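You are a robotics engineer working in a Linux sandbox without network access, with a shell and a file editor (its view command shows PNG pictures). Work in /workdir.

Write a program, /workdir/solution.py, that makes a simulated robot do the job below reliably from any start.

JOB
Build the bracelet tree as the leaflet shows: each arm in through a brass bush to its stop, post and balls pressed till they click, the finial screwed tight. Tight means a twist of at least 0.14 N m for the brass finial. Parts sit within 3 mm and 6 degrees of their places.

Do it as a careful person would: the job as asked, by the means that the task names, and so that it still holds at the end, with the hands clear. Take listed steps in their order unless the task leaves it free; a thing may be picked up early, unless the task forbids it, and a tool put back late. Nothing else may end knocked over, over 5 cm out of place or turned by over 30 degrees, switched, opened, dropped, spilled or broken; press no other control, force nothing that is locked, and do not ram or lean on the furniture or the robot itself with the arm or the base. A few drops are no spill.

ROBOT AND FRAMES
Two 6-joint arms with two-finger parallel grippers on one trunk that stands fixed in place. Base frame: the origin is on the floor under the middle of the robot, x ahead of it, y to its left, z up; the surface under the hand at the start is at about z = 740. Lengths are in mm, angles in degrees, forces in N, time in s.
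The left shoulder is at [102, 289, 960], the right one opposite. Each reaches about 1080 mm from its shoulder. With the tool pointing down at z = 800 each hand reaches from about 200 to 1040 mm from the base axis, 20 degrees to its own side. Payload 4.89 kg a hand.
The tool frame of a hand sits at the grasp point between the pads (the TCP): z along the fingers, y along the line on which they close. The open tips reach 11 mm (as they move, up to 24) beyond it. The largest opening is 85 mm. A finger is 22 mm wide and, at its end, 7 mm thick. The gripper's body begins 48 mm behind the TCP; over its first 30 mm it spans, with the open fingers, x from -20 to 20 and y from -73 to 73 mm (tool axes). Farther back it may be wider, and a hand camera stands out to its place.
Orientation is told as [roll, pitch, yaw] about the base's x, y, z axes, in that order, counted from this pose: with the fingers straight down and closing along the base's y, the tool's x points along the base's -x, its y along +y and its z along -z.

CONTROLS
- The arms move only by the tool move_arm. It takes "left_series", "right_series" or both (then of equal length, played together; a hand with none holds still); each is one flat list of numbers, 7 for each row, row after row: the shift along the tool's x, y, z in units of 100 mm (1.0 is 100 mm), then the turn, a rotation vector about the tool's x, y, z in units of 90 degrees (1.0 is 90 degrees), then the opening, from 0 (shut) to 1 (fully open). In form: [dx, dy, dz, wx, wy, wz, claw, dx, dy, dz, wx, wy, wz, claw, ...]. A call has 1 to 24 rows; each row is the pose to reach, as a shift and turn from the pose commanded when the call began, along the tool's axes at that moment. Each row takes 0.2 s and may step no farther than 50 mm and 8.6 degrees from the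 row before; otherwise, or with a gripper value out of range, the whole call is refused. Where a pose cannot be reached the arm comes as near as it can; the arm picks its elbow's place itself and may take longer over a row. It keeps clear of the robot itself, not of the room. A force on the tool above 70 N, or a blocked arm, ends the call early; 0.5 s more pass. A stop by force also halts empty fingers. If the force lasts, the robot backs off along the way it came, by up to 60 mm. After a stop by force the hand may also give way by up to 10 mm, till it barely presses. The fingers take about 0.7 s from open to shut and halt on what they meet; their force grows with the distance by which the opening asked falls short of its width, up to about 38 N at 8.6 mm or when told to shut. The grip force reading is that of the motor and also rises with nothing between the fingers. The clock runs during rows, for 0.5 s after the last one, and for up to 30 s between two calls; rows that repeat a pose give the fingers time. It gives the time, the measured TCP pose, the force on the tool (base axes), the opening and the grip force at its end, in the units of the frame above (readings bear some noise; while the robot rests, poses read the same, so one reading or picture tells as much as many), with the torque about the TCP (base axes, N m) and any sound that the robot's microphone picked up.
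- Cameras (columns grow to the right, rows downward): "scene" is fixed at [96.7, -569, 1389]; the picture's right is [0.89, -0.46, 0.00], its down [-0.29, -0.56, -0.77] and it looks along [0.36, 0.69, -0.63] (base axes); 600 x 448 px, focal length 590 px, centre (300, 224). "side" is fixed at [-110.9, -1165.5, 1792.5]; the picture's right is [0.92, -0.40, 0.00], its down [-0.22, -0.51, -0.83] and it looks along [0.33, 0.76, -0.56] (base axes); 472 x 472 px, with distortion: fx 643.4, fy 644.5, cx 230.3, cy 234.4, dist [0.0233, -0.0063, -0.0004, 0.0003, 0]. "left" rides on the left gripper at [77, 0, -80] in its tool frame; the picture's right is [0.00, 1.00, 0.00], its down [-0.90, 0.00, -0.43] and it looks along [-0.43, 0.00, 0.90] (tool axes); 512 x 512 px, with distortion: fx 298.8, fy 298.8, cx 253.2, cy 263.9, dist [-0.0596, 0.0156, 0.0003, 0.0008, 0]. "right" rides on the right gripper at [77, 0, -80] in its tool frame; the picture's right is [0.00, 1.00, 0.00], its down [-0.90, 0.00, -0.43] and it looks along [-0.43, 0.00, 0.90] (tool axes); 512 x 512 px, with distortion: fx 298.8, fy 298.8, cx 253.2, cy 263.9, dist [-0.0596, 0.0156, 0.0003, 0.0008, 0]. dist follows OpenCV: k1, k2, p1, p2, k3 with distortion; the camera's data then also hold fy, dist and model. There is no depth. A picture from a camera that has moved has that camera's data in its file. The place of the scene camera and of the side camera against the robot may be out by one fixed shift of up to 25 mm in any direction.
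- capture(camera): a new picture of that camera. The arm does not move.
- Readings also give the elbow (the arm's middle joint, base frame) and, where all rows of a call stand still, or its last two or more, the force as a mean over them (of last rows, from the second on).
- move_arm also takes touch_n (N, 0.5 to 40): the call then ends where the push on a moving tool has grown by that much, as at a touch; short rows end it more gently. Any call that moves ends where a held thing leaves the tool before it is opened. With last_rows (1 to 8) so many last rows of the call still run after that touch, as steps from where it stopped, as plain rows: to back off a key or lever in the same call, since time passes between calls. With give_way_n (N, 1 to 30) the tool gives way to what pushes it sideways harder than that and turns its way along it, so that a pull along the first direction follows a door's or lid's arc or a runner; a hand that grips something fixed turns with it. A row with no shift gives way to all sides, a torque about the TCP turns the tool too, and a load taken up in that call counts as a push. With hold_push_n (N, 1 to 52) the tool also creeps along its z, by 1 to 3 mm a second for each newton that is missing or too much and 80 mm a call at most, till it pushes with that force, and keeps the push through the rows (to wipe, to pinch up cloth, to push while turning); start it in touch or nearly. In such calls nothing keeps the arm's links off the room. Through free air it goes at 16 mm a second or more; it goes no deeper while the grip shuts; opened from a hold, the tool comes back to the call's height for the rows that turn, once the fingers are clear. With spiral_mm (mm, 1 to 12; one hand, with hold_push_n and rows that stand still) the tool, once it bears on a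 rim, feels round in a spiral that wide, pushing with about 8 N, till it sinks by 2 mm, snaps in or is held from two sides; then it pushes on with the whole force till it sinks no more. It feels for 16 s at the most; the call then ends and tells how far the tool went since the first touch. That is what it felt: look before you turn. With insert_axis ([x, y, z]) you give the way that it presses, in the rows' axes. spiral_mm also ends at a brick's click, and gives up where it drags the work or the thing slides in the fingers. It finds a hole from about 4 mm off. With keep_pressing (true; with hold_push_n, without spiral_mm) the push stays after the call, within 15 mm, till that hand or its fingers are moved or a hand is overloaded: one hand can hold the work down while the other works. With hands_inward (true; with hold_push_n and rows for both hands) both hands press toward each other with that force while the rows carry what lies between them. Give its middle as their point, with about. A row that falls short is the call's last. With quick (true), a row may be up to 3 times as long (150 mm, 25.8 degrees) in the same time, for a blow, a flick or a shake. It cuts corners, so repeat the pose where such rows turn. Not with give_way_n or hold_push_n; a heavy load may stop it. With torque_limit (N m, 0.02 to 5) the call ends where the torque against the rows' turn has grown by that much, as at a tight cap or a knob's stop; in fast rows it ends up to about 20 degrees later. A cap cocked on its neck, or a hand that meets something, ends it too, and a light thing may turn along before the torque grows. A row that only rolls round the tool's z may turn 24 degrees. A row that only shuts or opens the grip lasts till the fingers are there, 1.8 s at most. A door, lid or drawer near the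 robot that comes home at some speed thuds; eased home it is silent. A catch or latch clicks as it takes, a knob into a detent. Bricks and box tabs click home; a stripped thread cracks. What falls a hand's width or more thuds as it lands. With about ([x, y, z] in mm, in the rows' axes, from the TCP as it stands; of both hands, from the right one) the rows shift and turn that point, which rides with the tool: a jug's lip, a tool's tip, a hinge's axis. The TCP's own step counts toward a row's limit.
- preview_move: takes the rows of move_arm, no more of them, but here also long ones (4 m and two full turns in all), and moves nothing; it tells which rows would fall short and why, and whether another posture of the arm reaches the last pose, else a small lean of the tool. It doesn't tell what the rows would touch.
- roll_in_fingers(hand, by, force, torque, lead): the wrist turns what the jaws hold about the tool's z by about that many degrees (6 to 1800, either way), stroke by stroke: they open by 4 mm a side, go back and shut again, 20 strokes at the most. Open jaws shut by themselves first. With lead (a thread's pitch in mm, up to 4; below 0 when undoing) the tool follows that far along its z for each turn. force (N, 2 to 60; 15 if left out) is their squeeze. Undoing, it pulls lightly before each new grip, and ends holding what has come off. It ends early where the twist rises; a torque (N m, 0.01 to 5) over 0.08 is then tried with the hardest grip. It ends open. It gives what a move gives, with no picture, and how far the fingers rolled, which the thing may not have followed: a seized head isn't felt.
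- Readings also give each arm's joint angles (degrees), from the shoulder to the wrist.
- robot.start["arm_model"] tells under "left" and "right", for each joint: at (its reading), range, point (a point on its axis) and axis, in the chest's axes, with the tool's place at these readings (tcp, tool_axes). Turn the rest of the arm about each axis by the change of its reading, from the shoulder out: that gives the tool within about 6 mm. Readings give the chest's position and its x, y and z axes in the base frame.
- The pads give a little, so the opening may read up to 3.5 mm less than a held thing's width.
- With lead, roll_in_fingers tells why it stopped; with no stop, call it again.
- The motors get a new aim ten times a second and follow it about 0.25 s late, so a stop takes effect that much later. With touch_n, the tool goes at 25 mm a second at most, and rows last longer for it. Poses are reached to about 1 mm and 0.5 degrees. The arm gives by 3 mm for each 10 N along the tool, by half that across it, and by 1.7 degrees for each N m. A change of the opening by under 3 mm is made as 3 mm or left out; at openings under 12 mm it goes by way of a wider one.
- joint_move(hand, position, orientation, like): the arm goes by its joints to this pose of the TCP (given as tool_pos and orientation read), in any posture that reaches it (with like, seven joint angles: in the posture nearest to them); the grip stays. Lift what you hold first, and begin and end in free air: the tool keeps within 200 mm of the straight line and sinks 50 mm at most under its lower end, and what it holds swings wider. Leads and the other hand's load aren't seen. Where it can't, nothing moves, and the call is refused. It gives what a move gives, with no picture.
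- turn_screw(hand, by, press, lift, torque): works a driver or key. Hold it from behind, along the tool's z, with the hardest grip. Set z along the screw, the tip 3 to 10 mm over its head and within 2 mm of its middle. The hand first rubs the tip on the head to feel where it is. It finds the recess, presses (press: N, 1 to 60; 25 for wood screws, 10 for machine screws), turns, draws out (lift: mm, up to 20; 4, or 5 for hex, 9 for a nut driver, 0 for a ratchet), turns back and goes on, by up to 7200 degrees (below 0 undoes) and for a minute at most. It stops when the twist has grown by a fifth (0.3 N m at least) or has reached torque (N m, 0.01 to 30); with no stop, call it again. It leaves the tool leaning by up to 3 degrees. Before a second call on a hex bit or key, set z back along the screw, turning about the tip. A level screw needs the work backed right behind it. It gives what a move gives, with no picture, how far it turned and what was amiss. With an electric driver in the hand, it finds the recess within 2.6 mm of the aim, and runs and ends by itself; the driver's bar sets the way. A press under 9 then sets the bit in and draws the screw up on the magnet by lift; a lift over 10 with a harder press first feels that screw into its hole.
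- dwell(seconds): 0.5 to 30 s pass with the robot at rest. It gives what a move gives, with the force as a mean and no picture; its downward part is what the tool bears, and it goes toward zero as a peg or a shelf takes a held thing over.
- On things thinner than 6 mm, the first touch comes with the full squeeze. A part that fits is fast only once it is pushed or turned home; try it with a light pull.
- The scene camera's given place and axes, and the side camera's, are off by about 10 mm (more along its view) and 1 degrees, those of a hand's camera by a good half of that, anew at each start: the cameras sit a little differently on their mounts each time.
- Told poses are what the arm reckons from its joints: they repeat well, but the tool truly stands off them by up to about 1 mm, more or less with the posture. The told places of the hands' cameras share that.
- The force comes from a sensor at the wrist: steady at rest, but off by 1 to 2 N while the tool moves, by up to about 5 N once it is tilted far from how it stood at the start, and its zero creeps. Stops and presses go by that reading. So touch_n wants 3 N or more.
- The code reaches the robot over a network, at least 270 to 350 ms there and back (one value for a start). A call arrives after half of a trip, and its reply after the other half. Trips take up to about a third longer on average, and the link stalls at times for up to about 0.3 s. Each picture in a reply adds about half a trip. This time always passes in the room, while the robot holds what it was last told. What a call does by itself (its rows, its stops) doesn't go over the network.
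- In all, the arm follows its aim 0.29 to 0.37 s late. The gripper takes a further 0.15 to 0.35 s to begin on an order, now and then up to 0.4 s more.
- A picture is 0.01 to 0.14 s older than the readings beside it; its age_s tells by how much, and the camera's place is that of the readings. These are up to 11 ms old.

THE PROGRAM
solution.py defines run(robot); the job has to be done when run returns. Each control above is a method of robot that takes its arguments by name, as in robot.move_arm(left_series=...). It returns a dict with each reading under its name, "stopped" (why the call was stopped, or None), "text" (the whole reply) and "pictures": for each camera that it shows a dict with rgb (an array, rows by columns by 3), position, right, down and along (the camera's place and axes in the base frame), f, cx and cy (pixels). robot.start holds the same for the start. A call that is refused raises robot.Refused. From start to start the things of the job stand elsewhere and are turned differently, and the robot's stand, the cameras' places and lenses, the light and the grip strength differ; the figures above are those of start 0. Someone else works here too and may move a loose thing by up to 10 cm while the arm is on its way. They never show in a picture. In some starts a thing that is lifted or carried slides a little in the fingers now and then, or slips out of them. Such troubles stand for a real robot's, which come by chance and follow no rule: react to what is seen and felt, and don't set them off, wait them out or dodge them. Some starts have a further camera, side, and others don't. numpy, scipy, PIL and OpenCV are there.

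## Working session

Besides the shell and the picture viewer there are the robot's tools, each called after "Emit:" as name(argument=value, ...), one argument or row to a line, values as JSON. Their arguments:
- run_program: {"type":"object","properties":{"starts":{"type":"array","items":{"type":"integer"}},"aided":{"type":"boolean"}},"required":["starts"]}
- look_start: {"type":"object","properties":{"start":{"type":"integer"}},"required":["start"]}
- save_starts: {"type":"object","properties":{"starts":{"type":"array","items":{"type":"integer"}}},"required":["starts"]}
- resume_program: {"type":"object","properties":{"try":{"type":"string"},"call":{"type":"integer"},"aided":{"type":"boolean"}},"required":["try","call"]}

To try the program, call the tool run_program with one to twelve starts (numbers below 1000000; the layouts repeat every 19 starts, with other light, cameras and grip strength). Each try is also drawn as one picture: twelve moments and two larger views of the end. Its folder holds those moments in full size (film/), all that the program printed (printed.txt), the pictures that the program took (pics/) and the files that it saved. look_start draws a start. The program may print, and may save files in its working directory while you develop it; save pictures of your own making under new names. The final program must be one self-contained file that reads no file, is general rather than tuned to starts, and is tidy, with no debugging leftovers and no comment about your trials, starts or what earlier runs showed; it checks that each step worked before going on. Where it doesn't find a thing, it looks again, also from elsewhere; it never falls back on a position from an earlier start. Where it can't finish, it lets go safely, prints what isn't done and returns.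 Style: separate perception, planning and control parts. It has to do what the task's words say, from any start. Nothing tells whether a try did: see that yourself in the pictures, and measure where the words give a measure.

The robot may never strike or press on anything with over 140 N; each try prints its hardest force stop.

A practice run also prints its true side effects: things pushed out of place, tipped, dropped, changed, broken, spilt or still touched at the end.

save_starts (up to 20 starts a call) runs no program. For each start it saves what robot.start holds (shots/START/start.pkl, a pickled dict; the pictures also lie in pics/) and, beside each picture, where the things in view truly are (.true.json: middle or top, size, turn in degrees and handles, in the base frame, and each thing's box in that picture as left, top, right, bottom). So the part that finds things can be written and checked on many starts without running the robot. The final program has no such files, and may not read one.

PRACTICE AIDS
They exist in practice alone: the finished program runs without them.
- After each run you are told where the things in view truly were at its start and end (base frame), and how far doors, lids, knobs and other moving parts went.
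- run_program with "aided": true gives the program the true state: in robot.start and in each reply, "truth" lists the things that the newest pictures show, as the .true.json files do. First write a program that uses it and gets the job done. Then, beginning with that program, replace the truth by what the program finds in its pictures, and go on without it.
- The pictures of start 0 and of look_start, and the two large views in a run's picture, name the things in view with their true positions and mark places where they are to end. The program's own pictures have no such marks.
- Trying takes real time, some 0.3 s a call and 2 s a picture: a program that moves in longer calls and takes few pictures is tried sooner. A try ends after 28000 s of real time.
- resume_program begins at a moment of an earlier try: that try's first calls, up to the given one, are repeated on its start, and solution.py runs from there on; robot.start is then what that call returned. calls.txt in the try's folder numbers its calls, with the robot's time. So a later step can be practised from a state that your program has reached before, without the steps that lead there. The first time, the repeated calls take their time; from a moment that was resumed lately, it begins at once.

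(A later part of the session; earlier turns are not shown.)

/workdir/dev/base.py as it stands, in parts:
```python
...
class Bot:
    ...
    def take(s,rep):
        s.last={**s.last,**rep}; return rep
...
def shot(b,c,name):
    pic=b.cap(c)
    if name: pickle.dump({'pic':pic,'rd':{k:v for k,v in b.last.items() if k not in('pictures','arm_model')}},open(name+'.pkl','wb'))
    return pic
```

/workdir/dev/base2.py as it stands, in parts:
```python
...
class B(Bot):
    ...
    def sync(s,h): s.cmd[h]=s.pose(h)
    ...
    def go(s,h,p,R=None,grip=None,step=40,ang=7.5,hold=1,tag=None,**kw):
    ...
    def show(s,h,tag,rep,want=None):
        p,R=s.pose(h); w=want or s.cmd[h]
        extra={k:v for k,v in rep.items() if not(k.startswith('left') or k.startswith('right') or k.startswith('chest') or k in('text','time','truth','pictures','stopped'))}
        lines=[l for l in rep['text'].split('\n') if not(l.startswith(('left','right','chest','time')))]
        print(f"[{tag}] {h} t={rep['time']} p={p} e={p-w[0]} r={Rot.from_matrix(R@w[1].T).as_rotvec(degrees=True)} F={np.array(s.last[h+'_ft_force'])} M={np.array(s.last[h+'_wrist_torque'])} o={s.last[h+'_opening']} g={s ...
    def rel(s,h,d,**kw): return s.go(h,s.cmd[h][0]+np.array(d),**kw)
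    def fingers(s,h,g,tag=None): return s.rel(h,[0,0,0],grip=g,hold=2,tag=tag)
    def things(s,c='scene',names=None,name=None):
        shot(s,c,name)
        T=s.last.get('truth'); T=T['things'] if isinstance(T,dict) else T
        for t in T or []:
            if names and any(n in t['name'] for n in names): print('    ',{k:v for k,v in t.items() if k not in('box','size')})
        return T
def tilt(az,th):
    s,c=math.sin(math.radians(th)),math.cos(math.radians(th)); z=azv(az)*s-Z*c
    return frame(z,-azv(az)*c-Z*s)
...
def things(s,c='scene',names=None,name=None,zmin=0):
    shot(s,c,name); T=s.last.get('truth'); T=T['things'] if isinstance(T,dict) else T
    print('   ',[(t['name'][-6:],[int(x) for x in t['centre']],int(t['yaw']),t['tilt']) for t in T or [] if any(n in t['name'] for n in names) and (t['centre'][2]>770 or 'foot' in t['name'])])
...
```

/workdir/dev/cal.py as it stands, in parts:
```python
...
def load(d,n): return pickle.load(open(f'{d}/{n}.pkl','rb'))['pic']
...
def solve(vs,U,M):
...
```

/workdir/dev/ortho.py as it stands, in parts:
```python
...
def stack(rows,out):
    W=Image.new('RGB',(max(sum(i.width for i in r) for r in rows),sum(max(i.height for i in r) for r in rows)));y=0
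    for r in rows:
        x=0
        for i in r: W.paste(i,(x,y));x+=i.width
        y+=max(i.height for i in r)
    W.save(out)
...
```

View /workdir/v/a.png

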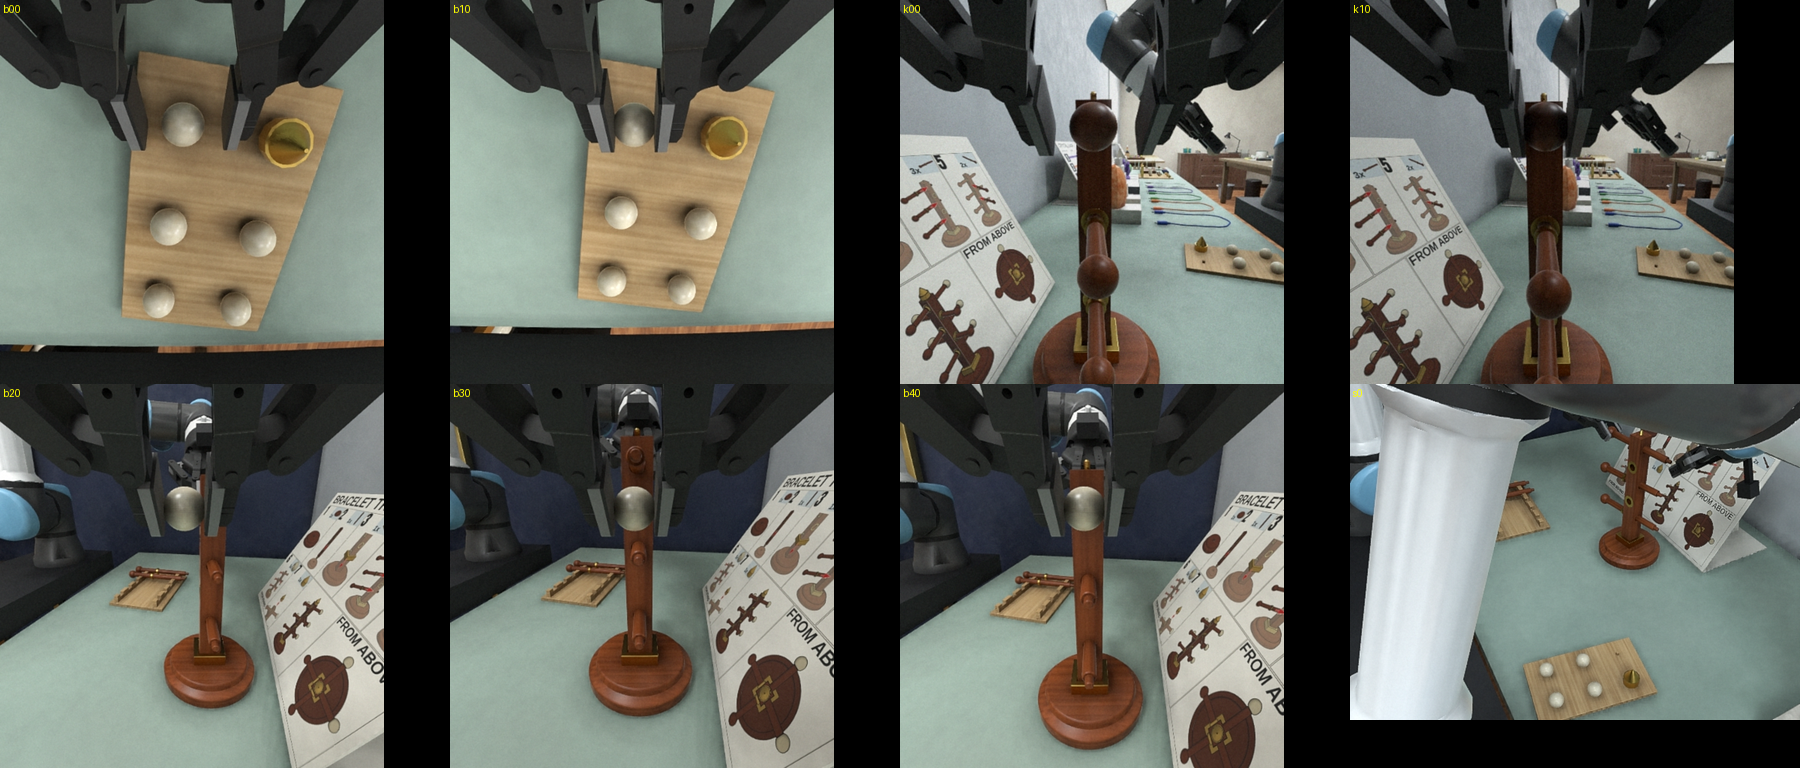

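```bash
cd /workdir && tail -1 runs/007_start0/calls.txt; cat > dev/e7.py <<'E'
exec(open('/workdir/dev/base2.py').read())
def run(robot):
    b=B(robot); F=np.array([570,103.3,770.]); W=['cross','foot','fini']; h='right'
    b.rel(h,Z*180); R=tilt(99,0); b.go(h,F+Z*320,R,grip=.6); b.go(h,F+Z*254,R,step=10); b.fingers(h,0,'shut')
    for a in (90,60,30,9):
        b.go(h,F+Z*254,tilt(a,0),ang=3,tag='turn'); print(b.last['right_wrist_torque'])
    b.fingers(h,.6); b.rel(h,Z*70); b.things('scene',W)
    R=tilt(-9,0); g=np.array([377,-201,773.])
    b.go(h,g+Z*330,R,grip=.55); b.go(h,g+Z*30,R); b.go(h,g,R,step=8); b.fingers(h,0,'shut'); b.rel(h,Z*20,step=5,tag='lift'); shot(b,h,'f0'); b.rel(h,Z*310)
    T=b.things('scene',W); T=b.last['truth']; c=[t for t in T if 'post' in t['name']][0]['centre']
    g=np.array([c[0],c[1],1024+25.]); b.go(h,g+Z*40,R); b.go(h,g+Z*14,R,step=8,tag='over'); shot(b,h,'f1')
    for i in range(6): b.rel(h,-Z*2,tag='down')
    b.things('scene',W)
    for i in range(5):
        r=b.take(robot.roll_in_fingers(hand=h,by=[360,720,720,1800,720][i],force=20,torque=0.18,lead=1.0)); b.sync(h); b.show(h,'roll',r); print([l for l in r['text'].split('\n') if not l.startswith(('left','right_','chest','time'))],r['stopped'],r['right_wrist_torque'],r['time']); b.things('scene',W)
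        if 'twist' in r['text']: break
    shot(b,h,'f2'); b.rel(h,Z*50)
E
cp dev/e7.py solution.py
```

```text
253 409.5 s move_arm
```

Emit:
resume_program(
  try="007_start0",
  call=253,
  aided=true,
)

```text
start 0: the program ran to its end; ended at 646 s after 39 calls; force stops 0; side effects: none; picture: runs/008_start0/film.png
truly, at the start (base frame, mm): weighted tree foot middle [568.0, 107.0, 755.0], turned 10.0 degrees; square collar middle [387.0, 165.0, 748.0], turned -68.0 degrees; cross arm middle [381.0, 460.0, 765.0], turned -94.0 degrees; cross arm middle [378.0, 418.0, 765.0], turned -94.0 degrees; cross arm middle [375.0, 377.0, 765.0], turned -94.0 degrees; cross arm middle [372.0, 336.0, 765.0], turned -94.0 degrees; cross arm middle [369.0, 293.0, 765.0], turned -94.0 degrees; tree post middle [355.0, -37.0, 755.0], turned -93.0 degrees; end ball middle [259.0, -121.0, 758.0], turned -99.0 degrees; end ball middle [249.0, -180.0, 758.0], turned -99.0 degrees; end ball middle [323.0, -131.0, 758.0], turned -99.0 degrees; end ball middle [313.0, -191.0, 758.0], turned -99.0 degrees; end ball middle [387.0, -142.0, 758.0], turned -99.0 degrees; brass finial middle [377.0, -201.0, 765.0], turned -99.0 degrees; arm rest board middle [381.0, 377.0, 752.0], turned -94.0 degrees; leaflet middle [767.0, 174.0, 873.0], turned -90.0 degrees
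truly, at the end (base frame, mm): weighted tree foot middle [569.0, 104.0, 755.0], turned -81.0 degrees; square collar middle [569.0, 105.0, 778.0], turned -171.0 degrees; cross arm middle [381.0, 460.0, 765.0], turned -94.0 degrees; cross arm middle [378.0, 418.0, 765.0], turned -94.0 degrees; cross arm middle [581.0, 107.0, 999.0], turned 100.0 degrees; cross arm middle [579.0, 106.0, 920.0], turned 100.0 degrees; cross arm middle [581.0, 107.0, 839.0], turned 100.0 degrees; tree post middle [569.0, 104.0, 893.0], turned -170.0 degrees; end ball middle [259.0, -121.0, 758.0], turned -99.0 degrees; end ball middle [249.0, -180.0, 758.0], turned -99.0 degrees; end ball middle [634.0, -60.0, 750.0], turned 18.0 degrees; end ball middle [313.0, -191.0, 758.0], turned -99.0 degrees; end ball middle [494.0, 92.0, 999.0], turned -80.0 degrees; brass finial middle [569.0, 104.0, 1042.0], turned -94.0 degrees; arm rest board middle [381.0, 377.0, 752.0], turned -94.0 degrees; leaflet middle [767.0, 174.0, 873.0], turned -90.0 degrees
s arm', [581, 106, 999], 100, 90), ('ss arm', [578, 105, 920], 101, 87), ('ss arm', [581, 106, 839], 101, 87), ('finial', [378, -201, 1095], -100, 0)]
[over] r p 569.3 104.2 1063.0 e 0.3 0.2 0.0 r -0.2 0.0 -0.0 F 0.0 -0.6 0.5 o 27.9  
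[down] r p 569.3 104.4 1060.5 e 0.3 0.4 -0.5 r -0.2 0.0 -0.0 F 0.0 -0.4 0.3 o 27.9  
[down] r p 569.2 103.9 1058.2 e 0.2 -0.1 -0.8 r -0.2 0.0 -0.0 F -0.7 -0.8 0.3 o 27.9  
[down] r p 569.0 103.9 1056.8 e 0.0 -0.1 -0.2 r -0.2 0.1 0.0 F -1.1 -1.1 0.5 o 27.9  
[down] r p 568.9 103.8 1056.7 e -0.1 -0.2 1.7 r -0.1 0.0 0.0 F -1.1 -1.1 4.6 o 27.9  
[down] r p 568.9 103.9 1056.7 e -0.1 -0.1 3.7 r -0.1 0.0 -0.1 F -1.5 -1.8 8.8 o 27.9  
[down] r p 568.9 103.9 1056.7 e -0.1 -0.1 5.7 r -0.1 -0.1 -0.0 F -1.4 -1.5 12.5 o 27.9  
    [('e foot', [569, 104, 755], -80, 0), ('ss arm', [581, 106, 999], 100, 90), ('ss arm', [579, 106, 920], 101, 87), ('ss arm', [581, 106, 839], 101, 87), ('finial', [569, 104, 1048], -99, 0)]
[roll] r p 569.2 103.6 1055.6 e 0.0 0.0 0.0 r 0.0 0.0 0.0 F -0.5 -0.3 1.1 o 41.9  
['fingers rolled: 360.0', 'strokes: 4'] None [0.06, -0.07, 0.01] 495.6
    [('e foot', [569, 104, 755], -80, 0), ('ss arm', [581, 106, 999], 100, 90), ('ss arm', [579, 106, 920], 101, 87), ('ss arm', [581, 106, 839], 101, 87), ('finial', [569, 104, 1047], -99, 0)]
[roll] r p 569.5 103.5 1053.7 e 0.0 0.0 0.0 r 0.0 0.0 0.0 F -0.3 0.0 1.1 o 41.9  
['fingers rolled: 720.0', 'strokes: 6'] None [0.01, -0.03, 0.0] 549.7
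    [('e foot', [569, 104, 755], -80, 0), ('ss arm', [581, 106, 999], 100, 90), ('ss arm', [579, 106, 920], 101, 87), ('ss arm', [581, 106, 839], 101, 87), ('finial', [569, 104, 1045], -98, 0)]
[roll] r p 569.1 103.7 1052.3 e 0.0 0.0 0.0 r 0.0 0.0 0.0 F -0.5 -0.4 0.9 o 41.9  
['fingers rolled: 720.0', 'strokes: 6'] None [0.06, -0.07, -0.01] 603.7
    [('e foot', [569, 104, 755], -81, 0), ('ss arm', [581, 107, 999], 100, 90), ('ss arm', [579, 106, 920], 100, 87), ('ss arm', [581, 107, 839], 100, 87), ('finial', [569, 104, 1043], -98, 0)]
[roll] r p 569.1 103.6 1051.0 e 0.0 0.0 0.0 r 0.0 0.0 0.0 F -0.3 0.2 0.6 o 41.9 the twist at the wrist rose to the torque asked fo 
['fingers rolled: 341.0', 'strokes: 5', 'stopped: the twist at the wrist rose to the torque asked for'] the twist at the wrist rose to the torque asked for [-0.02, -0.03, 0.0] 643.3
    [('e foot', [569, 104, 755], -81, 0), ('ss arm', [581, 107, 999], 100, 90), ('ss arm', [579, 106, 920], 100, 87), ('ss arm', [581, 107, 839], 100, 87), ('finial', [569, 104, 1042], -94, 0)]
```

```bash
cd /workdir && D=$(ls -d runs/* | tail -1); head -14 $D/printed.txt | cut -c1-250
```

```text
[shut] r p 570.3 103.7 1024.0 e 0.3 0.4 0.0 r 0.1 0.1 0.3 F 1.6 0.3 2.1 o 30.1  
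[turn] r p 569.8 104.4 1023.8 e -0.2 1.1 -0.2 r -0.1 0.2 0.7 F -0.9 1.0 1.0 o 30.1  
[0.14, -0.11, 0.33]
[turn] r p 569.7 103.8 1024.0 e -0.3 0.5 0.0 r -0.1 0.0 0.8 F -1.0 -0.3 0.7 o 30.1  
[0.03, -0.07, 0.37]
[turn] r p 569.7 103.9 1023.9 e -0.3 0.6 -0.1 r 0.0 0.0 0.8 F -0.5 0.9 1.2 o 30.1  
[0.01, -0.06, 0.34]
[turn] r p 569.9 103.9 1023.9 e -0.1 0.6 -0.1 r 0.0 0.0 0.8 F 0.0 0.0 0.7 o 30.1  
[0.02, 0.0, 0.39]
    [('e foot', [569, 104, 755], -80, 0), ('ss arm', [581, 106, 999], 100, 90), ('ss arm', [578, 105, 920], 101, 87), ('ss arm', [581, 106, 839], 101, 87)]
[shut] r p 377.0 -202.5 773.8 e 0.0 -1.5 0.8 r -0.2 0.2 0.1 F -0.2 -0.1 0.6 o 27.9  
[lift] r p 377.1 -201.8 793.6 e 0.1 -0.8 0.6 r -0.2 0.2 0.1 F -0.3 -0.3 -0.5 o 27.9  
    [('e foot', [569, 104, 755], -80, 0), ('ss arm', [581, 106, 999], 100, 90), ('ss arm', [578, 105, 920], 101, 87), ('ss arm', [581, 106, 839], 101, 87), ('finial', [378, -201, 1095], -100, 0)]
[over] r p 569.3 104.2 1063.0 e 0.3 0.2 0.0 r -0.2 0.0 -0.0 F 0.0 -0.6 0.5 o 27.9  
```

```bash
cd /workdir && mkdir -p src
cat > src/10_geometry.py <<'E'
"""Builds the bracelet tree with two arms.

The parts of this file: geometry (frames, solids, shapes of the parts and of the robot),
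perception (cameras, calibration, finding and measuring), planning (clearance, paths, choice of
views), control (moves and grips), and the steps of the job. Units: mm, degrees, N.
"""
import itertools
import math

import cv2
import numpy as np
from scipy.optimize import least_squares
from scipy.spatial.transform import Rotation

# ----------------------------------------------------------------------------------------------
# Geometry
# ----------------------------------------------------------------------------------------------

X, Y, Z = np.eye(3)
HANDS = ("left", "right")


def norm(v):
    return np.linalg.norm(v, axis=-1)


def unit(v):
    v = np.asarray(v, float)
    return v / np.maximum(norm(v), 1e-9)[..., None]


def wrap(angle, period=360.0):
    return (angle + period / 2) % period - period / 2


def heading(azimuth):
    return np.array([math.cos(math.radians(azimuth)), math.sin(math.radians(azimuth)), 0.0])


def azimuth_of(v):
    return math.degrees(math.atan2(v[1], v[0]))


def angle_between(a, b):
    return math.degrees(math.acos(np.clip(unit(a) @ unit(b), -1, 1)))


def rotation(vector):
    return Rotation.from_rotvec(vector, degrees=True).as_matrix()


def rotation_vector(matrix):
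    return Rotation.from_matrix(matrix).as_rotvec(degrees=True)


def axes(z, x):
    """The rotation with the given z axis whose x axis is nearest to the given one."""
    z = unit(z)
    x = unit(x - z * (z @ x))
    return np.column_stack([x, np.cross(z, x), z])


def pose(position=(0, 0, 0), matrix=None):
    result = np.eye(4)
    result[:3, 3] = position
    if matrix is not None:
        result[:3, :3] = matrix
    return result


def inverse(t):
    return pose(-t[:3, :3].T @ t[:3, 3], t[:3, :3].T)


def place(t, points):
    return np.asarray(points, float) @ t[:3, :3].T + t[:3, 3]


def shifted(t, shift):
    return pose(t[:3, 3] + shift, t[:3, :3])


def upright(position, yaw):
    return pose(position, rotation(Z * yaw))


def separation(a, b):
    """Distance and angle between two poses."""
    return norm(a[:3, 3] - b[:3, 3]), norm(rotation_vector(a[:3, :3].T @ b[:3, :3]))


def blend(a, b, share):
    turn = rotation(share * rotation_vector(a[:3, :3].T @ b[:3, :3]))
    return pose(a[:3, 3] + share * (b[:3, 3] - a[:3, 3]), a[:3, :3] @ turn)


def line(a, b, step, turn=7.5):
    """Poses on the straight way from a (left out) to b."""
    distance, angle = separation(a, b)
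    count = max(1, math.ceil(max(distance / step, angle / turn)))
    return [blend(a, b, (i + 1) / count) for i in range(count)]


def leaning(azimuth, lean):
    """Tool axes for fingers that point down, leaning toward the azimuth, camera behind."""
    return rotation(Z * azimuth) @ rotation(-Y * lean) @ np.diag([-1.0, 1.0, -1.0])


RED, BRASS, PALE, WHITE, DARK, OTHER = range(6)
BOX, CYLINDER, SPHERE = (0, 0, 0), (1, 1, 0), (1, 1, 1)


class Solids:
    """Boxes, cylinders and spheres, held in arrays for distance and ray queries."""

    def __init__(self, frames=(), half=(), round_axes=(), colour=()):
        self.frames = np.asarray(frames, float).reshape(-1, 4, 4)
        self.half = np.asarray(half, float).reshape(-1, 3)
        self.round_axes = np.asarray(round_axes, float).reshape(-1, 3)
        self.colour = np.asarray(colour, int)

    def _arrays(self):
        return self.frames, self.half, self.round_axes, self.colour

    def __len__(self):
        return len(self.half)

    def __getitem__(self, index):
        return Solids(*(a[index] for a in self._arrays()))

    def __add__(self, other):
        return Solids(*(np.concatenate(pair) for pair in zip(self._arrays(), other._arrays())))

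    def at(self, t):
        return Solids(t @ self.frames, self.half, self.round_axes, self.colour)

    def _local(self, points):
        matrices = self.frames[:, :3, :3]
        return points @ matrices - self.frames[:, None, :3, 3] @ matrices

    def distance(self, points):
        """Signed distance of each point from each solid: solids by points."""
        local = self._local(points)
        mask = self.round_axes[:, None]
        radial = norm(local * mask) - self.half[:, :1]
        gaps = np.where(mask > 0, -1e6, np.abs(local) - self.half[:, None])
        gaps[..., 0] = np.where(mask[..., 0] > 0, radial, gaps[..., 0])
        return norm(np.maximum(gaps, 0)) + np.minimum(gaps.max(-1), 0)

    def first_hit(self, origin, rays, grow=0.0):
        """Range and colour of what each ray meets first (inf and OTHER for nothing)."""
        if not len(self):
            return np.full(len(rays), np.inf), np.full(len(rays), OTHER)
        start = self._local(origin[None])
        way = rays @ self.frames[:, :3, :3]
        way = np.where(np.abs(way) < 1e-9, 1e-9, way)
        half, mask = self.half[:, None] + grow, self.round_axes[:, None]
        near = ((-np.sign(way) * half - start) / way).max(-1)
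        far = ((np.sign(way) * half - start) / way).min(-1)
        a = (way * way * mask).sum(-1) + 1e-12
        b = (way * start * mask).sum(-1)
        square = b * b - a * ((start * start * mask).sum(-1) - half[..., 0] ** 2)
        root = np.sqrt(np.maximum(square, 0))
        near, far = np.maximum(near, (-b - root) / a), np.minimum(far, (-b + root) / a)
        ranges = np.where((square >= 0) & (near < far) & (near > 0), near, np.inf)
        nearest = ranges.min(0)
        return nearest, np.where(np.isfinite(nearest), self.colour[ranges.argmin(0)], OTHER)

    def spheres(self):
        """Rows of centre and radius that fill the solids."""
        rows = []
        for frame, half, mask in zip(self.frames, self.half, self.round_axes):
            radius = half[0] if mask[0] else half.min()
            span = np.maximum(half - radius, 0) * (1 - mask)
            ticks = [np.linspace(-s, s, 1 + math.ceil(2 * s / max(radius, 11))) for s in span]
            rows += [[*place(frame, p), radius] for p in itertools.product(*ticks)]
        return np.array(rows).reshape(-1, 4)


def box(centre, size, colour=OTHER, matrix=None):
    return Solids(pose(centre, matrix), np.array(size) / 2, BOX, [colour])


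def rod(a, b, radius, colour=OTHER):
    a, b = np.asarray(a, float), np.asarray(b, float)
    matrix = axes(b - a, np.eye(3)[np.abs(b - a).argmin()])
    return Solids(pose((a + b) / 2, matrix), [radius, radius, norm(b - a) / 2], CYLINDER, [colour])


def globe(centre, radius, colour=OTHER):
    return Solids(pose(centre), [radius] * 3, SPHERE, [colour])


def union(solids):
    return sum(solids, Solids())


class Shape:
    """A part: its solids, the flat marks on its faces, and the width that the fingers hold."""

    def __init__(self, name, solids, marks=Solids(), width=0.0):
        self.name, self.solids, self.marks, self.width = name, solids, marks, width


class Part:
    """A thing of some shape at a pose; the pose is None while its place isn't known."""

    def __init__(self, shape, at=None):
        self.shape, self.pose = shape, at

    @property
    def position(self):
        return self.pose[:3, 3]

    @property
    def solids(self):
        return Solids() if self.pose is None else self.shape.solids.at(self.pose)


# The post's frame: origin at the shoulder above the tenon, z up, x out of the face with three
# bushes, y out of the face with two. An arm's frame: z toward its pin, origin on the post's axis
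# when it is at its stop. A ball's frame: origin at its centre, z out of its hole.
FOOT_HEIGHT = 30.0
POST_SIDE, POST_HEIGHT, TENON_LENGTH, STUD_LENGTH = 30.0, 254.5, 18.5, 9.0
HOLES = [(X, 70.0), (X, 150.0), (X, 230.0), (Y, 110.0), (Y, 190.0)]
KNOB, SHOULDER, PIN_TIP = -83.5, 74.5, 83.5
BALL_RADIUS, BALL_FLAT = 12.0, 9.0
THREAD_LEAD = 1.0


def _post_marks():
    marks = Solids()
    for normal, height in HOLES:
        face = normal * POST_SIDE / 2
        marks += rod(Z * height + face * 0.99, Z * height + face * 1.01, 12.5, BRASS)
        for side in (face, -face):
            marks += rod(Z * height + side * 0.99, Z * height + side * 1.01, 7.3, DARK)
    return marks


FOOT = Shape("foot", rod(-30 * Z, -14 * Z, 70, RED) + rod(-14 * Z, 0 * Z, 60, RED),
             box((0, 0, 0), (20.4, 20.4, 0.02), DARK))
POST = Shape("post", box(Z * POST_HEIGHT / 2, (POST_SIDE, POST_SIDE, POST_HEIGHT), RED)
             + box(-Z * TENON_LENGTH / 2, (19.8, 19.8, TENON_LENGTH), PALE)
             + rod(Z * POST_HEIGHT, Z * (POST_HEIGHT + STUD_LENGTH), 3, BRASS),
             _post_marks(), POST_SIDE)
COLLAR = Shape("collar", union(box((19.3, 0, 8), (7.2, 45.8, 16), BRASS).at(upright((0, 0, 0), a))
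                               for a in (0, 90, 180, 270)), width=46)
ARM = Shape("arm", globe(KNOB * Z, 11.8, RED) + rod(KNOB * Z, SHOULDER * Z, 7, RED)
            + rod(SHOULDER * Z, PIN_TIP * Z, 4, RED) + rod(-21 * Z, -15 * Z, 9.5, BRASS), width=14)
BALL = Shape("ball", globe((0, 0, 0), BALL_RADIUS, WHITE), width=24)
FINIAL = Shape("finial", rod(0 * Z, 12 * Z, 13.9, BRASS) + rod(12 * Z, 19 * Z, 9.5, BRASS)
               + rod(19 * Z, 28 * Z, 5.5, BRASS), width=28)
ARM_REST = Shape("arm rest", box((0, 0, 4), (140, 220, 8), PALE)
                 + box((-45, 0, 16), (10, 220, 18), PALE) + box((57, 0, 16), (10, 220, 18), PALE))
TRAY = Shape("tray", box((0, 0, 4), (200, 120, 8), PALE))


def tip_reach(opening):
    """How far the finger tips stand beyond the TCP."""
    return 24 - 0.93 * (57 - math.sqrt(57 ** 2 - (opening / 2 - 5.1) ** 2))


def _link(a, b, width, thickness):
    a, b = np.asarray(a, float), np.asarray(b, float)
    return box((a + b) / 2, (width, thickness, norm(b - a) + thickness), matrix=axes(b - a, X))


def gripper_solids(opening):
    """Fingers, palm, camera and last wrist link, in the tool frame."""
    tip, gap = tip_reach(opening), opening / 2
    solids = (box((0, 0, -76), (30, 80, 56)) + rod(-103 * Z, -295 * Z, 39)
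              + box((-44, 0, -103), (22, 40, 38)) + rod((35, 0, -125), (75, 0, -108), 6)
              + box((84, 0, -101), (27, 42, 25), matrix=rotation(-25.5 * Y)))
    for side in (-1, 1):
        mirror = np.array([1, side, 1])
        bend = mirror * (0, 56 + 0.1 * opening, -65 - 0.28 * opening)
        solids += box(mirror * (0, gap + 6.5, tip - 19), (22, 13, 38))
        solids += _link(mirror * (0, gap + 7, tip - 46), mirror * (0, 13, -80), 39, 13)
        solids += _link(mirror * (0, gap + 24, tip - 51), bend, 28, 15)
        solids += _link(bend, mirror * (0, 33, -88), 28, 15)
    return solids


class Kinematics:
    """One six-joint arm, elbow up and wrist unflipped. Joint angles are in degrees."""

    UPPER, FORE, OFFSET, WRIST, TOOL = 425.0, 392.0, 134.0, 100.0, 242.0
    LOW = np.array([-100, -60, 18, 15, 22, -168])
    HIGH = np.array([100, 90, 156, 215, 158, 168])

    def __init__(self, base):
        self.base = np.asarray(base, float)
        self.side = math.copysign(1, base[1])

    def inverse(self, tool):
        """Joint angles for a tool pose, or None where it is out of reach."""
        z, back = tool[:3, 2], -tool[:3, 0]
        wrist = tool[:3, 3] - self.TOOL * z - self.base
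        radius = math.hypot(wrist[0], wrist[1])
        if radius <= self.OFFSET:
            return None
        azimuth = azimuth_of(wrist) + self.side * math.degrees(math.asin(self.OFFSET / radius))
        out, lateral = heading(azimuth), heading(azimuth + 90)
        link = unit(np.cross(z, lateral))
        joint = wrist - self.WRIST * link
        u, v = joint @ out, joint[2]
        cosine = (u * u + v * v - self.UPPER ** 2 - self.FORE ** 2) / (2 * self.UPPER * self.FORE)
        if abs(cosine) > 1:
            return None
        elbow = math.acos(cosine)
        shoulder = math.atan2(u, v) - math.atan2(self.FORE * math.sin(elbow),
                                                 self.UPPER + self.FORE * cosine)
        pitch = shoulder + elbow + math.atan2(link[2], link @ out)
        roll = -self.side * math.atan2(np.cross(link, back) @ z, link @ back)
        swing = math.acos(np.clip(-self.side * (z @ lateral), -1, 1))
        return np.array([-self.side * azimuth, *np.degrees([shoulder, elbow, pitch, swing, roll])])

    def allows(self, q):
        return q is not None and bool(np.all((q >= self.LOW) & (q <= self.HIGH)))

    def forward(self, q):
        """Tool poses and skeleton points for rows of joint angles.

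        The points: shoulder, upper arm's start and end, forearm's start and end, and the middles
        of the last two wrist joints."""
        q = np.radians(np.atleast_2d(q)).T[..., None]
        out = X * np.cos(q[0]) - self.side * Y * np.sin(q[0])
        lateral = np.cross(Z, out)
        inward = -self.side * self.OFFSET * lateral
        elbow = self.base + self.UPPER * (out * np.sin(q[1]) + Z * np.cos(q[1]))
        end = elbow + self.FORE * (out * np.sin(q[1] + q[2]) + Z * np.cos(q[1] + q[2]))
        link = out * np.cos(q[1] + q[2] - q[3]) - Z * np.sin(q[1] + q[2] - q[3])
        wrist = end + inward + self.WRIST * link
        z = np.sin(q[4]) * np.cross(lateral, link) - self.side * np.cos(q[4]) * lateral
        x = self.side * np.sin(q[5]) * np.cross(z, link) - np.cos(q[5]) * link
        tools = np.tile(np.eye(4), (len(z), 1, 1))
        tools[:, :3] = np.stack([x, np.cross(z, x), z, wrist + self.TOOL * z], -1)
        shoulder = np.broadcast_to(self.base, out.shape)
        return tools, np.stack([shoulder, shoulder + inward, elbow + inward, elbow, end,
                                end + inward, wrist], 1)

    def link_solids(self, q):
        """Base, shoulder, upper arm, elbow, forearm and two wrist links, in this order."""
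        p = self.forward(q)[1][0]

        def housing(a, b, radius):
            way = unit(b - a)
            return rod(a - radius * way, b + radius * way, radius)

        return (rod(p[0] - 165 * Z, p[0] + 70 * Z, 72) + housing(p[0], p[1], 63)
                + rod(p[1], p[2], 50) + housing(p[2], p[3], 62) + rod(p[3], p[4], 42)
                + housing(p[4], p[5], 45) + housing(p[5], p[6], 45))

E
cat > src/20_camera.py <<'E'

# ----------------------------------------------------------------------------------------------
# Perception: cameras and their calibration
# ----------------------------------------------------------------------------------------------

CAMERA_MOUNT = pose((77, 0, -80), np.column_stack([Y, (-0.9023, 0, -0.4312), (-0.4312, 0, 0.9023)]))


class Camera:
    """A hand's camera: its lens, how it truly sits on its mount, and its colour cast."""

    def __init__(self, picture):
        self.focal = np.array([picture["f"], picture.get("fy", picture["f"])])
        self.centre = np.array([picture["cx"], picture["cy"]])
        self.distortion = np.array(picture.get("dist", np.zeros(5)), float)
        self.size = np.array(picture["rgb"].shape[1::-1])
        self.correction = np.eye(4)
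        self.cast = np.zeros(2)

    def pixels(self, local):
        """Pixels of points in the camera's frame; far off the picture for those not in view."""
        x, y = np.moveaxis(local[..., :2] / np.maximum(local[..., 2:], 1e-3), -1, 0)
        k1, k2, p1, p2, k3 = self.distortion
        r2 = x * x + y * y
        gain = 1 + r2 * (k1 + r2 * (k2 + r2 * k3))
        bent = np.stack([x * gain + 2 * p1 * x * y + p2 * (r2 + 2 * x * x),
                         y * gain + 2 * p2 * x * y + p1 * (r2 + 2 * y * y)], -1)
        return np.where(r2[..., None] < 2.5, bent * self.focal + self.centre, -1e4)

    def directions(self, pixels):
        matrix = np.diag([*self.focal, 1.0])
        matrix[:2, 2] = self.centre
        flat = cv2.undistortPoints(np.array(pixels, float).reshape(-1, 1, 2), matrix,
                                   self.distortion).reshape(-1, 2)
        return unit(np.column_stack([flat, np.ones(len(flat))]))


class View:
    """A camera at a pose, with what it saw there and the robot's solids that were in its way."""

    def __init__(self, camera, told, robot, rgb=None):
        self.camera, self.told, self.robot, self.rgb = camera, told, robot, rgb
        self.nudge = np.eye(4)
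        if rgb is not None:
            self.image = cv2.GaussianBlur(rgb.astype(np.float32), (0, 0), 0.6)

    @property
    def pose(self):
        return self.told @ self.camera.correction @ self.nudge

    def project(self, points):
        return self.camera.pixels(place(inverse(self.pose), points))

    def shows(self, pixels, border):
        return np.all((pixels > border) & (pixels < self.camera.size - 1 - border), -1)

    def sample(self, pixels):
        grid = pixels.astype(np.float32)
        return cv2.remap(self.image, grid[..., 0], grid[..., 1], cv2.INTER_LINEAR,
                         borderMode=cv2.BORDER_REPLICATE)

    def tints(self, colours):
        """Redness, yellowness and brightness of colours, as logarithms, without the cast."""
        r, g, b = np.moveaxis(np.log(colours + 8), -1, 0)
        return r - g - self.camera.cast[0], g - b - self.camera.cast[1], (r + g + b) / 3


def told_camera_pose(picture):
    return pose(picture["position"], axes(picture["along"], np.asarray(picture["right"], float)))


class Matches:
    """Features that pairs of one camera's views have in common."""

    def __init__(self, views):
        sift = cv2.SIFT_create(contrastThreshold=0.015, enable_precise_upscale=True)
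        found = [sift.detectAndCompute(cv2.cvtColor(v.rgb, cv2.COLOR_RGB2GRAY), None) for v in views]
        pairs, pixels = [], []
        for i, j in itertools.combinations(range(len(views)), 2):
            (points_i, codes_i), (points_j, codes_j) = found[i], found[j]
            if min(len(points_i), len(points_j)) < 2:
                continue
            for best, second in cv2.BFMatcher().knnMatch(codes_i, codes_j, k=2):
                a, b = points_i[best.queryIdx], points_j[best.trainIdx]
                if best.distance < 0.8 * second.distance and a.size < 12 < math.dist(a.pt, b.pt):
                    pairs.append((i, j))
                    pixels += [a.pt, b.pt]
        self.told = np.array([v.told for v in views])
        self.pairs = np.array(pairs, int).reshape(-1, 2)
        self.rays = views[0].camera.directions(pixels).reshape(-1, 2, 3) if pixels else None

    def meet(self, correction):
        """Where the two rays of each match meet, by how many pixels they miss, and the sine of
        the angle between them."""
        frames = (self.told @ correction)[self.pairs]
        rays = np.einsum("nkij,nkj->nki", frames[..., :3, :3], self.rays)
        baseline = frames[:, 1, :3, 3] - frames[:, 0, :3, 3]
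        sides = np.cross(baseline[:, None], rays)
        miss = 300 * (sides[:, 0] * rays[:, 1]).sum(1) / np.sqrt((sides ** 2).sum((1, 2)) + 1e-9)
        across = np.cross(rays[:, 0], rays[:, 1])
        depth = (sides[:, 1] * across).sum(1) / ((across ** 2).sum(1) + 1e-9)
        return frames[:, 0, :3, 3] + depth[:, None] * rays[:, 0], miss, norm(across) * (depth > 60)


def calibrate(views):
    """Finds how a camera sits on its mount. Returns the points that its views agree on."""
    matches = Matches(views)
    if matches.rays is None:
        return np.zeros((0, 3))
    _, miss, sine = matches.meet(np.eye(4))
    usable = (np.abs(miss) < 15) & (sine > 0.08)

    def residuals(x):
        return matches.meet(pose(x[:3], rotation(x[3:])))[1][usable]

    x = np.zeros(6)
    if usable.sum() > 100:
        for scale in (4, 1, 0.4):
            x = least_squares(residuals, x, loss="cauchy", f_scale=scale).x
    views[0].camera.correction = pose(x[:3], rotation(x[3:]))
    points, miss, sine = matches.meet(views[0].camera.correction)
    return points[usable & (np.abs(miss) < 0.6) & (sine > 0.15)]

E
cat > src/30_measure.py <<'E'

# ----------------------------------------------------------------------------------------------
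# Perception: measuring a part by its edges
# ----------------------------------------------------------------------------------------------

EDGE_SPACING = 2.0


def _segment(a, b):
    count = max(2, min(60, int(norm(b - a) / EDGE_SPACING)))
    shares = (np.arange(count)[:, None] + 0.5) / count
    return a + shares * (b - a), np.tile(unit(b - a), (count, 1))


def _circle(centre, matrix, radius):
    count = int(np.clip(2 * math.pi * radius / EDGE_SPACING, 14, 100))
    angles = np.arange(count)[:, None] * 2 * math.pi / count
    u, v = matrix[:, 0], matrix[:, 1]
    return (centre + radius * (u * np.cos(angles) + v * np.sin(angles)),
            v * np.cos(angles) - u * np.sin(angles))


def _curves(half, mask, eye):
    """The curves that may bound one solid for an eye in its frame, as points and tangents."""
    radius, flat = half[0], half[2] < 0.2
    if mask[2]:
        share = (radius / norm(eye)) ** 2
        matrix = axes(eye, np.eye(3)[np.abs(eye).argmin()])
        return [_circle(eye * share, matrix, radius * math.sqrt(1 - share))]
    if mask[0]:
        curves = [_circle(Z * z, np.eye(3), radius) for z in ([0] if flat else [-half[2], half[2]])]
        if not flat and norm(eye[:2]) > radius:
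            swing = math.degrees(math.acos(radius / norm(eye[:2])))
            for side in (-swing, swing):
                rim = radius * heading(azimuth_of(eye) + side)
                curves.append(_segment(rim - Z * half[2], rim + Z * half[2]))
        return curves
    curves = []
    for axis, (i, j) in enumerate([(1, 2), (0, 2), (0, 1)]):
        for a, b in itertools.product((-1, 1), repeat=2):
            if (a * eye[i] > half[i]) != (b * eye[j] > half[j]) and not (flat and axis == 2):
                middle = np.zeros(3)
                middle[[i, j]] = a * half[i], b * half[j]
                way = np.eye(3)[axis] * half[axis]
                curves.append(_segment(middle - way, middle + way))
    return curves


class Edges:
    """Samples of a part's edges that a view can see against another colour."""

    def __init__(self, shape, at, view, others):
        eye = view.pose[:3, 3]
        solids = shape.solids.at(at)
        drawn = solids + shape.marks.at(at)
        rows = []
        for index, frame in enumerate(drawn.frames):
            local_eye = place(inverse(frame), eye)
            if index >= len(solids) and abs(unit(local_eye)[2]) < 0.3:
                continue
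            for points, tangents in _curves(drawn.half[index], drawn.round_axes[index], local_eye):
                rows.append(np.column_stack([place(frame, points), tangents @ frame[:3, :3].T,
                                             np.full(len(points), index)]))
        rows = np.concatenate(rows)
        rows = rows[view.shows(view.project(rows[:, :3]), 6)]
        points, tangents, index = rows[:, :3], rows[:, 3:6], rows[:, 6].astype(int)
        ranges, rays = norm(points - eye), unit(points - eye)
        outward = np.cross(rays, tangents)
        sideways = norm(outward)
        outward = unit(outward)
        outward *= np.sign(((points - drawn.frames[index, :3, 3]) * outward).sum(1))[:, None]
        scene = solids + others
        clear = (sideways > 0.3) & (scene.first_hit(eye, rays, -0.4)[0] > ranges - 0.5)
        clear &= view.robot.first_hit(eye, rays, 1.5)[0] > ranges
        beside, behind = scene.first_hit(eye, unit(rays + 0.006 * outward))
        keep = clear & (behind != drawn.colour[index]) & (beside > ranges - 25)
        self.points, self.index, self.behind = points[keep], index[keep], behind[keep]
        self.colour = drawn.colour[self.index]
        self.pixels = view.project(self.points)
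        along = unit(view.project(self.points + 0.1 * tangents[keep]) - self.pixels)
        self.normals = along[:, ::-1] * (1, -1)
        away = view.project(self.points + 0.1 * outward[keep]) - self.pixels
        self.normals *= np.sign((away * self.normals).sum(1))[:, None]
        self.gradient = np.stack([((view.project(self.points + 0.1 * axis) - self.pixels)
                                   * self.normals).sum(1) * 10 for axis in np.eye(3)], 1)

    def jacobian(self, pivot):
        """Pixels along each normal for a shift (mm) and turn (degrees) in the pivot's frame."""
        gradient = self.gradient @ pivot[:3, :3]
        lever = place(inverse(pivot), self.points)
        return np.column_stack([gradient, np.radians(np.cross(lever, gradient))])

    def search(self, view, span):
        """Offsets and strengths of the steps of the right kind along each sample's normal."""
        offsets = np.arange(-span - 2.5, span + 2.6, 0.5)
        lines = self.pixels[:, None] + offsets[:, None] * self.normals[:, None]
        along = self.normals[:, None, ::-1] * (1, -1)
        colours = sum(view.sample(lines + k * along) for k in (-1, 0, 1)) / 3
        slope = norm(colours[:, 6:-2] - colours[:, 2:-6])
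        before, here, after = slope[:, :-2], slope[:, 1:-1], slope[:, 2:]
        peak = (here >= before) & (here > after)
        exact = offsets[5:-5] + 0.25 * (after - before) / np.maximum(2 * here - before - after, 1e-6)
        inner, outer = view.tints(colours[:, 1:-9]), view.tints(colours[:, 9:-1])
        red, yellow, bright = (a - b for a, b in zip(inner, outer))
        contrast = here / (colours[:, 5:-5].mean(-1) + 25)
        kind = self.colour[:, None]
        fitting = np.select(
            [kind == RED, kind == BRASS, kind == DARK, kind == PALE],
            [np.minimum(red / 0.25, inner[0] / 0.25), np.minimum(yellow / 0.3, inner[1] / 0.4),
             -bright / 0.4, np.where(self.behind[:, None] == RED, -red, red + yellow) / 0.25],
            np.minimum((0.45 - np.hypot(inner[0], inner[1])) / 0.15, contrast / 0.4))
        return exact, peak * np.clip(fitting, 0, 1) * np.clip(contrast / 0.25, 0, 1)


class Fit:
    """A measured pose, with the share of the expected edges that were found where it puts them."""

    def __init__(self, at, support, count):
        self.pose, self.support, self.count = at, support, count

    @property
    def good(self):
        return self.support > 0.55 and self.count >= 16


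def _pick(offsets, strengths, expected, spread):
    """For each sample the likeliest step near where it is expected, and its weight."""
    likely = strengths * np.exp(-0.5 * ((offsets - expected[:, None]) / spread) ** 2)
    best = np.arange(len(likely)), likely.argmax(1)
    return offsets[best], likely[best]


def measure(shape, guess, doubt, views, others=Solids(), pivot=(0, 0, 0), span=10):
    """Fits a part's pose to the edges in some views.

    doubt: how far the guess may be off along and about the part's own axes, at the pivot."""
    hinge, prior = pose(pivot), np.diag(1.5 / np.square(doubt, dtype=float))
    at, total = guess, np.zeros(6)
    for reach in (span, min(span, 4), 2):
        found = [(e, v) for v in views for e in [Edges(shape, at, v, others)] if len(e.points)]
        if not found:
            return Fit(guess, 0.0, 0)
        jacobian = np.concatenate([e.jacobian(at @ hinge) for e, _ in found])
        offsets, strengths = map(np.concatenate, zip(*(e.search(v, reach) for e, v in found)))
        step = np.zeros(6)
        for spread in np.geomspace(reach * 0.6, max(0.6, reach * 0.15), 10):
            seen, weights = _pick(offsets, strengths, jacobian @ step, spread)
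            weighted = jacobian.T * weights / max(1.0, spread / 2)
            step = np.linalg.solve(weighted @ jacobian + prior, weighted @ seen - prior @ total)
        total += step
        at = at @ hinge @ pose(step[:3], rotation(step[3:])) @ inverse(hinge)
    weights = _pick(offsets, strengths, jacobian @ step, 1.0)[1]
    return Fit(at, float(np.mean(weights > 0.3)), len(weights))


def align_view(view, part, others):
    """Shifts a view a little so that a measured part appears exactly where it should."""
    fit = measure(part.shape, part.pose, [0.7] * 3 + [0.01] * 3, [view], others, span=3)
    if fit.good:
        view.nudge = view.nudge @ pose((part.position - fit.pose[:3, 3]) @ view.pose[:3, :3])


def information(shape, at, view, others, pivot):
    """What a view would tell of a part's pose: the inverse of its covariance at the pivot."""
    jacobian = Edges(shape, at, view, others).jacobian(at @ pose(pivot))
    return jacobian.T @ jacobian

E
cat > dev/load.py <<'E'
import glob,pickle,time,sys
for _f in sorted(glob.glob('/workdir/src/*.py')): exec(compile(open(_f).read(),_f,'exec'))
np.set_printoptions(precision=2,suppress=True,linewidth=200)
from PIL import Image, ImageDraw
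def overlay(view,items,others=Solids(),k=3,pad=25,crop=True):
    E=[(Edges(s,p,view,others+union(s2.solids.at(p2) for s2,p2 in items if p2 is not p))) for s,p in items]
    px=np.concatenate([e.pixels for e in E]+[np.zeros((0,2))])
    lo,hi=(np.maximum(px.min(0)-pad,0).astype(int),np.minimum(px.max(0)+pad,view.camera.size).astype(int)) if len(px) and crop else (np.array([0,0]),view.camera.size)
    if crop: k=min(8,crop/max(hi-lo)) if crop is not True else k
    im=Image.fromarray(view.rgb[lo[1]:hi[1],lo[0]:hi[0]]).resize(tuple(((hi-lo)*k).astype(int)),Image.BICUBIC); d=ImageDraw.Draw(im)
    for e in E:
        if not len(e.points): continue
        o,w=_pick(*e.search(view,2),np.zeros(len(e.points)),1.0)
        for p,ww in zip((e.pixels+.5-lo)*k,w): d.ellipse([p[0]-1,p[1]-1,p[0]+1,p[1]+1],fill=(0,255,255) if ww>.3 else (255,0,255))
    return im.rotate(180)
def sheet(ims,out,W=1800):
    x=y=h=0;P=[]
    for i in ims:
        if x+i.width>W: x=0;y+=h;h=0
        P.append((x,y));x+=i.width;h=max(h,i.height)
    S=Image.new('RGB',(W,y+h))
    for i,p in zip(ims,P): S.paste(i,p)
    S.save(out)
def bias(shape,at,views,others=Solids()):
    B={}
    for v in views:
        e=Edges(shape,at,v,others)
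        if not len(e.points): continue
        o,w=_pick(*e.search(v,4),np.zeros(len(e.points)),2.0)
        for i,oo,ww,g in zip(e.index,o,w,norm(e.gradient)):
            B.setdefault(int(i),[]).append(oo/g if ww>.3 else np.nan)
    return {i:(len(b),round(float(np.mean(np.isfinite(b))),2),round(float(np.nanmedian(b)),2),round(float(np.nanstd(b)),2)) for i,b in sorted(B.items()) if np.isfinite(b).any()}
E
cat > dev/t1.py <<'E'
exec(open('/workdir/dev/load.py').read())
cams={}
def old(d,n,h):
    D=pickle.load(open(f'runs/{d}/{n}.pkl','rb')); p=D['pic']; c=cams.setdefault(h,Camera(p)); T=told_camera_pose(p)
    return View(c,T,gripper_solids(D['rd'][h+'_opening']).at(T@inverse(CAMERA_MOUNT)),p['rgb'])
D='003_start0'
R={n:old(D,n,'right') for n in [f'cr{i}' for i in range(7)]+[f'or{i}' for i in (0,1,2,3,4,5,6,7,11)]}
L={n:old(D,n,'left') for n in [f'cl{i}' for i in range(7)]+[f'ol{i}' for i in range(5)]}
for V in (R,L):
    t=time.time();P=calibrate(list(V.values()));c=list(V.values())[0].camera.correction;print(len(P),c[:3,3],rotation_vector(c[:3,:3]),time.time()-t)
if __name__=='__main__':
  ims=[]
  def go(shape,g,doubt,vs,show,others=Solids()):
    t=time.time();f=measure(shape,g,doubt,vs,others);print(shape.name,f.pose[:3,3],f.pose[:3,0],f.pose[:3,2],round(f.support,2),f.count,round(time.time()-t,2),bias(shape,f.pose,vs,others))
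    for v in show: ims.append(overlay(v,[(shape,f.pose)],others,crop=440))
  go(FOOT,upright((570,105,770),12),[5,5,3,.01,.01,5],[R['or0'],R['or1']],[R['or0'],R['or1']])
  u=heading(-3);go(POST,pose(np.array([355,-35,755])-123*u,axes(u,np.cross(Z,u))),[5,3,5,1,3,1],[R[n] for n in('or4','or5','or6','or7','or11')],[R['or5'],R['or7']])
  go(COLLAR,upright((385,163,740),25),[5,5,3,.01,.01,5],[R['or2'],R['or3']],[R['or2'],R['or3']])
  go(FINIAL,upright((375,-200,748),25),[5,5,3,.01,.01,.01],[R['or4'],R['or11']],[R['or4'],R['or11']])
  go(BALL,upright((323,-130,757),25),[5,5,3,.01,.01,.01],[R['or4'],R['or11'],R['or5']],[R['or5'],R['or11']])
  u=heading(-4);go(ARM,pose(np.array([375,375,765])+6*u,axes(u,Z)),[3,5,5,3,1,.01],[L[f'ol{i}'] for i in range(5)],[L['ol0'],L['ol2']])
  sheet(ims,'v/a.png')
E
python3 dev/t1.py
```

```text
4774 [-4.54 -1.03 -0.22] [ 0.36 -0.16  0.28] 1.9915821552276611
4270 [2.01 3.02 7.01] [ 0.63 -0.14  0.49] 1.8526177406311035
foot [568.9  107.4  768.59] [ 0.99  0.17 -0.  ] [0. 0. 1.] 1.0 356 0.03 {0: (228, 1.0, -0.1, 0.18), 1: (48, 1.0, 0.43, 0.32), 2: (80, 1.0, 0.01, 0.21)}
post [232.22 -31.63 754.59] [0.05 1.   0.  ] [ 1.   -0.05  0.  ] 0.91 1344 0.07 {0: (627, 0.92, -0.08, 0.34), 1: (113, 0.96, -0.32, 0.39), 2: (64, 0.86, -0.37, 0.5), 5: (44, 1.0, 0.04, 0.27), 8: (22, 1.0, 0.02, 0.2), 11: (22, 1.0, 0.05, 0.2), 12: (137, 0.9, 0.05, 0.32), 13: (78, 1.0, -0.17, 0.24), 15: (154, 0.99, -0.01, 0.12), 16: (83, 1.0, -0.09, 0.13)}
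collar [387.37 165.71 738.86] [0.93 0.36 0.  ] [-0. -0.  1.] 0.86 378 0.02 {0: (93, 0.99, -0.14, 0.24), 1: (96, 0.91, -0.13, 0.43), 2: (89, 0.98, -0.62, 0.38), 3: (100, 0.98, -0.21, 0.54)}
finial [ 377.51 -201.28  749.26] [ 0.91  0.42 -0.  ] [0. 0. 1.] 0.75 144 0.01 {0: (122, 0.93, -0.06, 0.45), 1: (10, 0.7, 0.8, 0.48), 2: (12, 0.42, -0.06, 0.63)}
ball [ 323.18 -131.16  756.52] [ 0.91  0.42 -0.  ] [0. 0. 1.] 0.77 111 0.01 {0: (111, 0.8, -0.02, 0.2)}
arm [381.97 376.3  764.9 ] [-0.  0.  1.] [ 1.   -0.07  0.  ] 0.79 893 0.04 {0: (92, 1.0, -0.27, 0.36), 1: (566, 0.91, -0.27, 0.54), 2: (69, 0.8, -1.05, 0.72), 3: (166, 0.8, -0.21, 0.41)}
```

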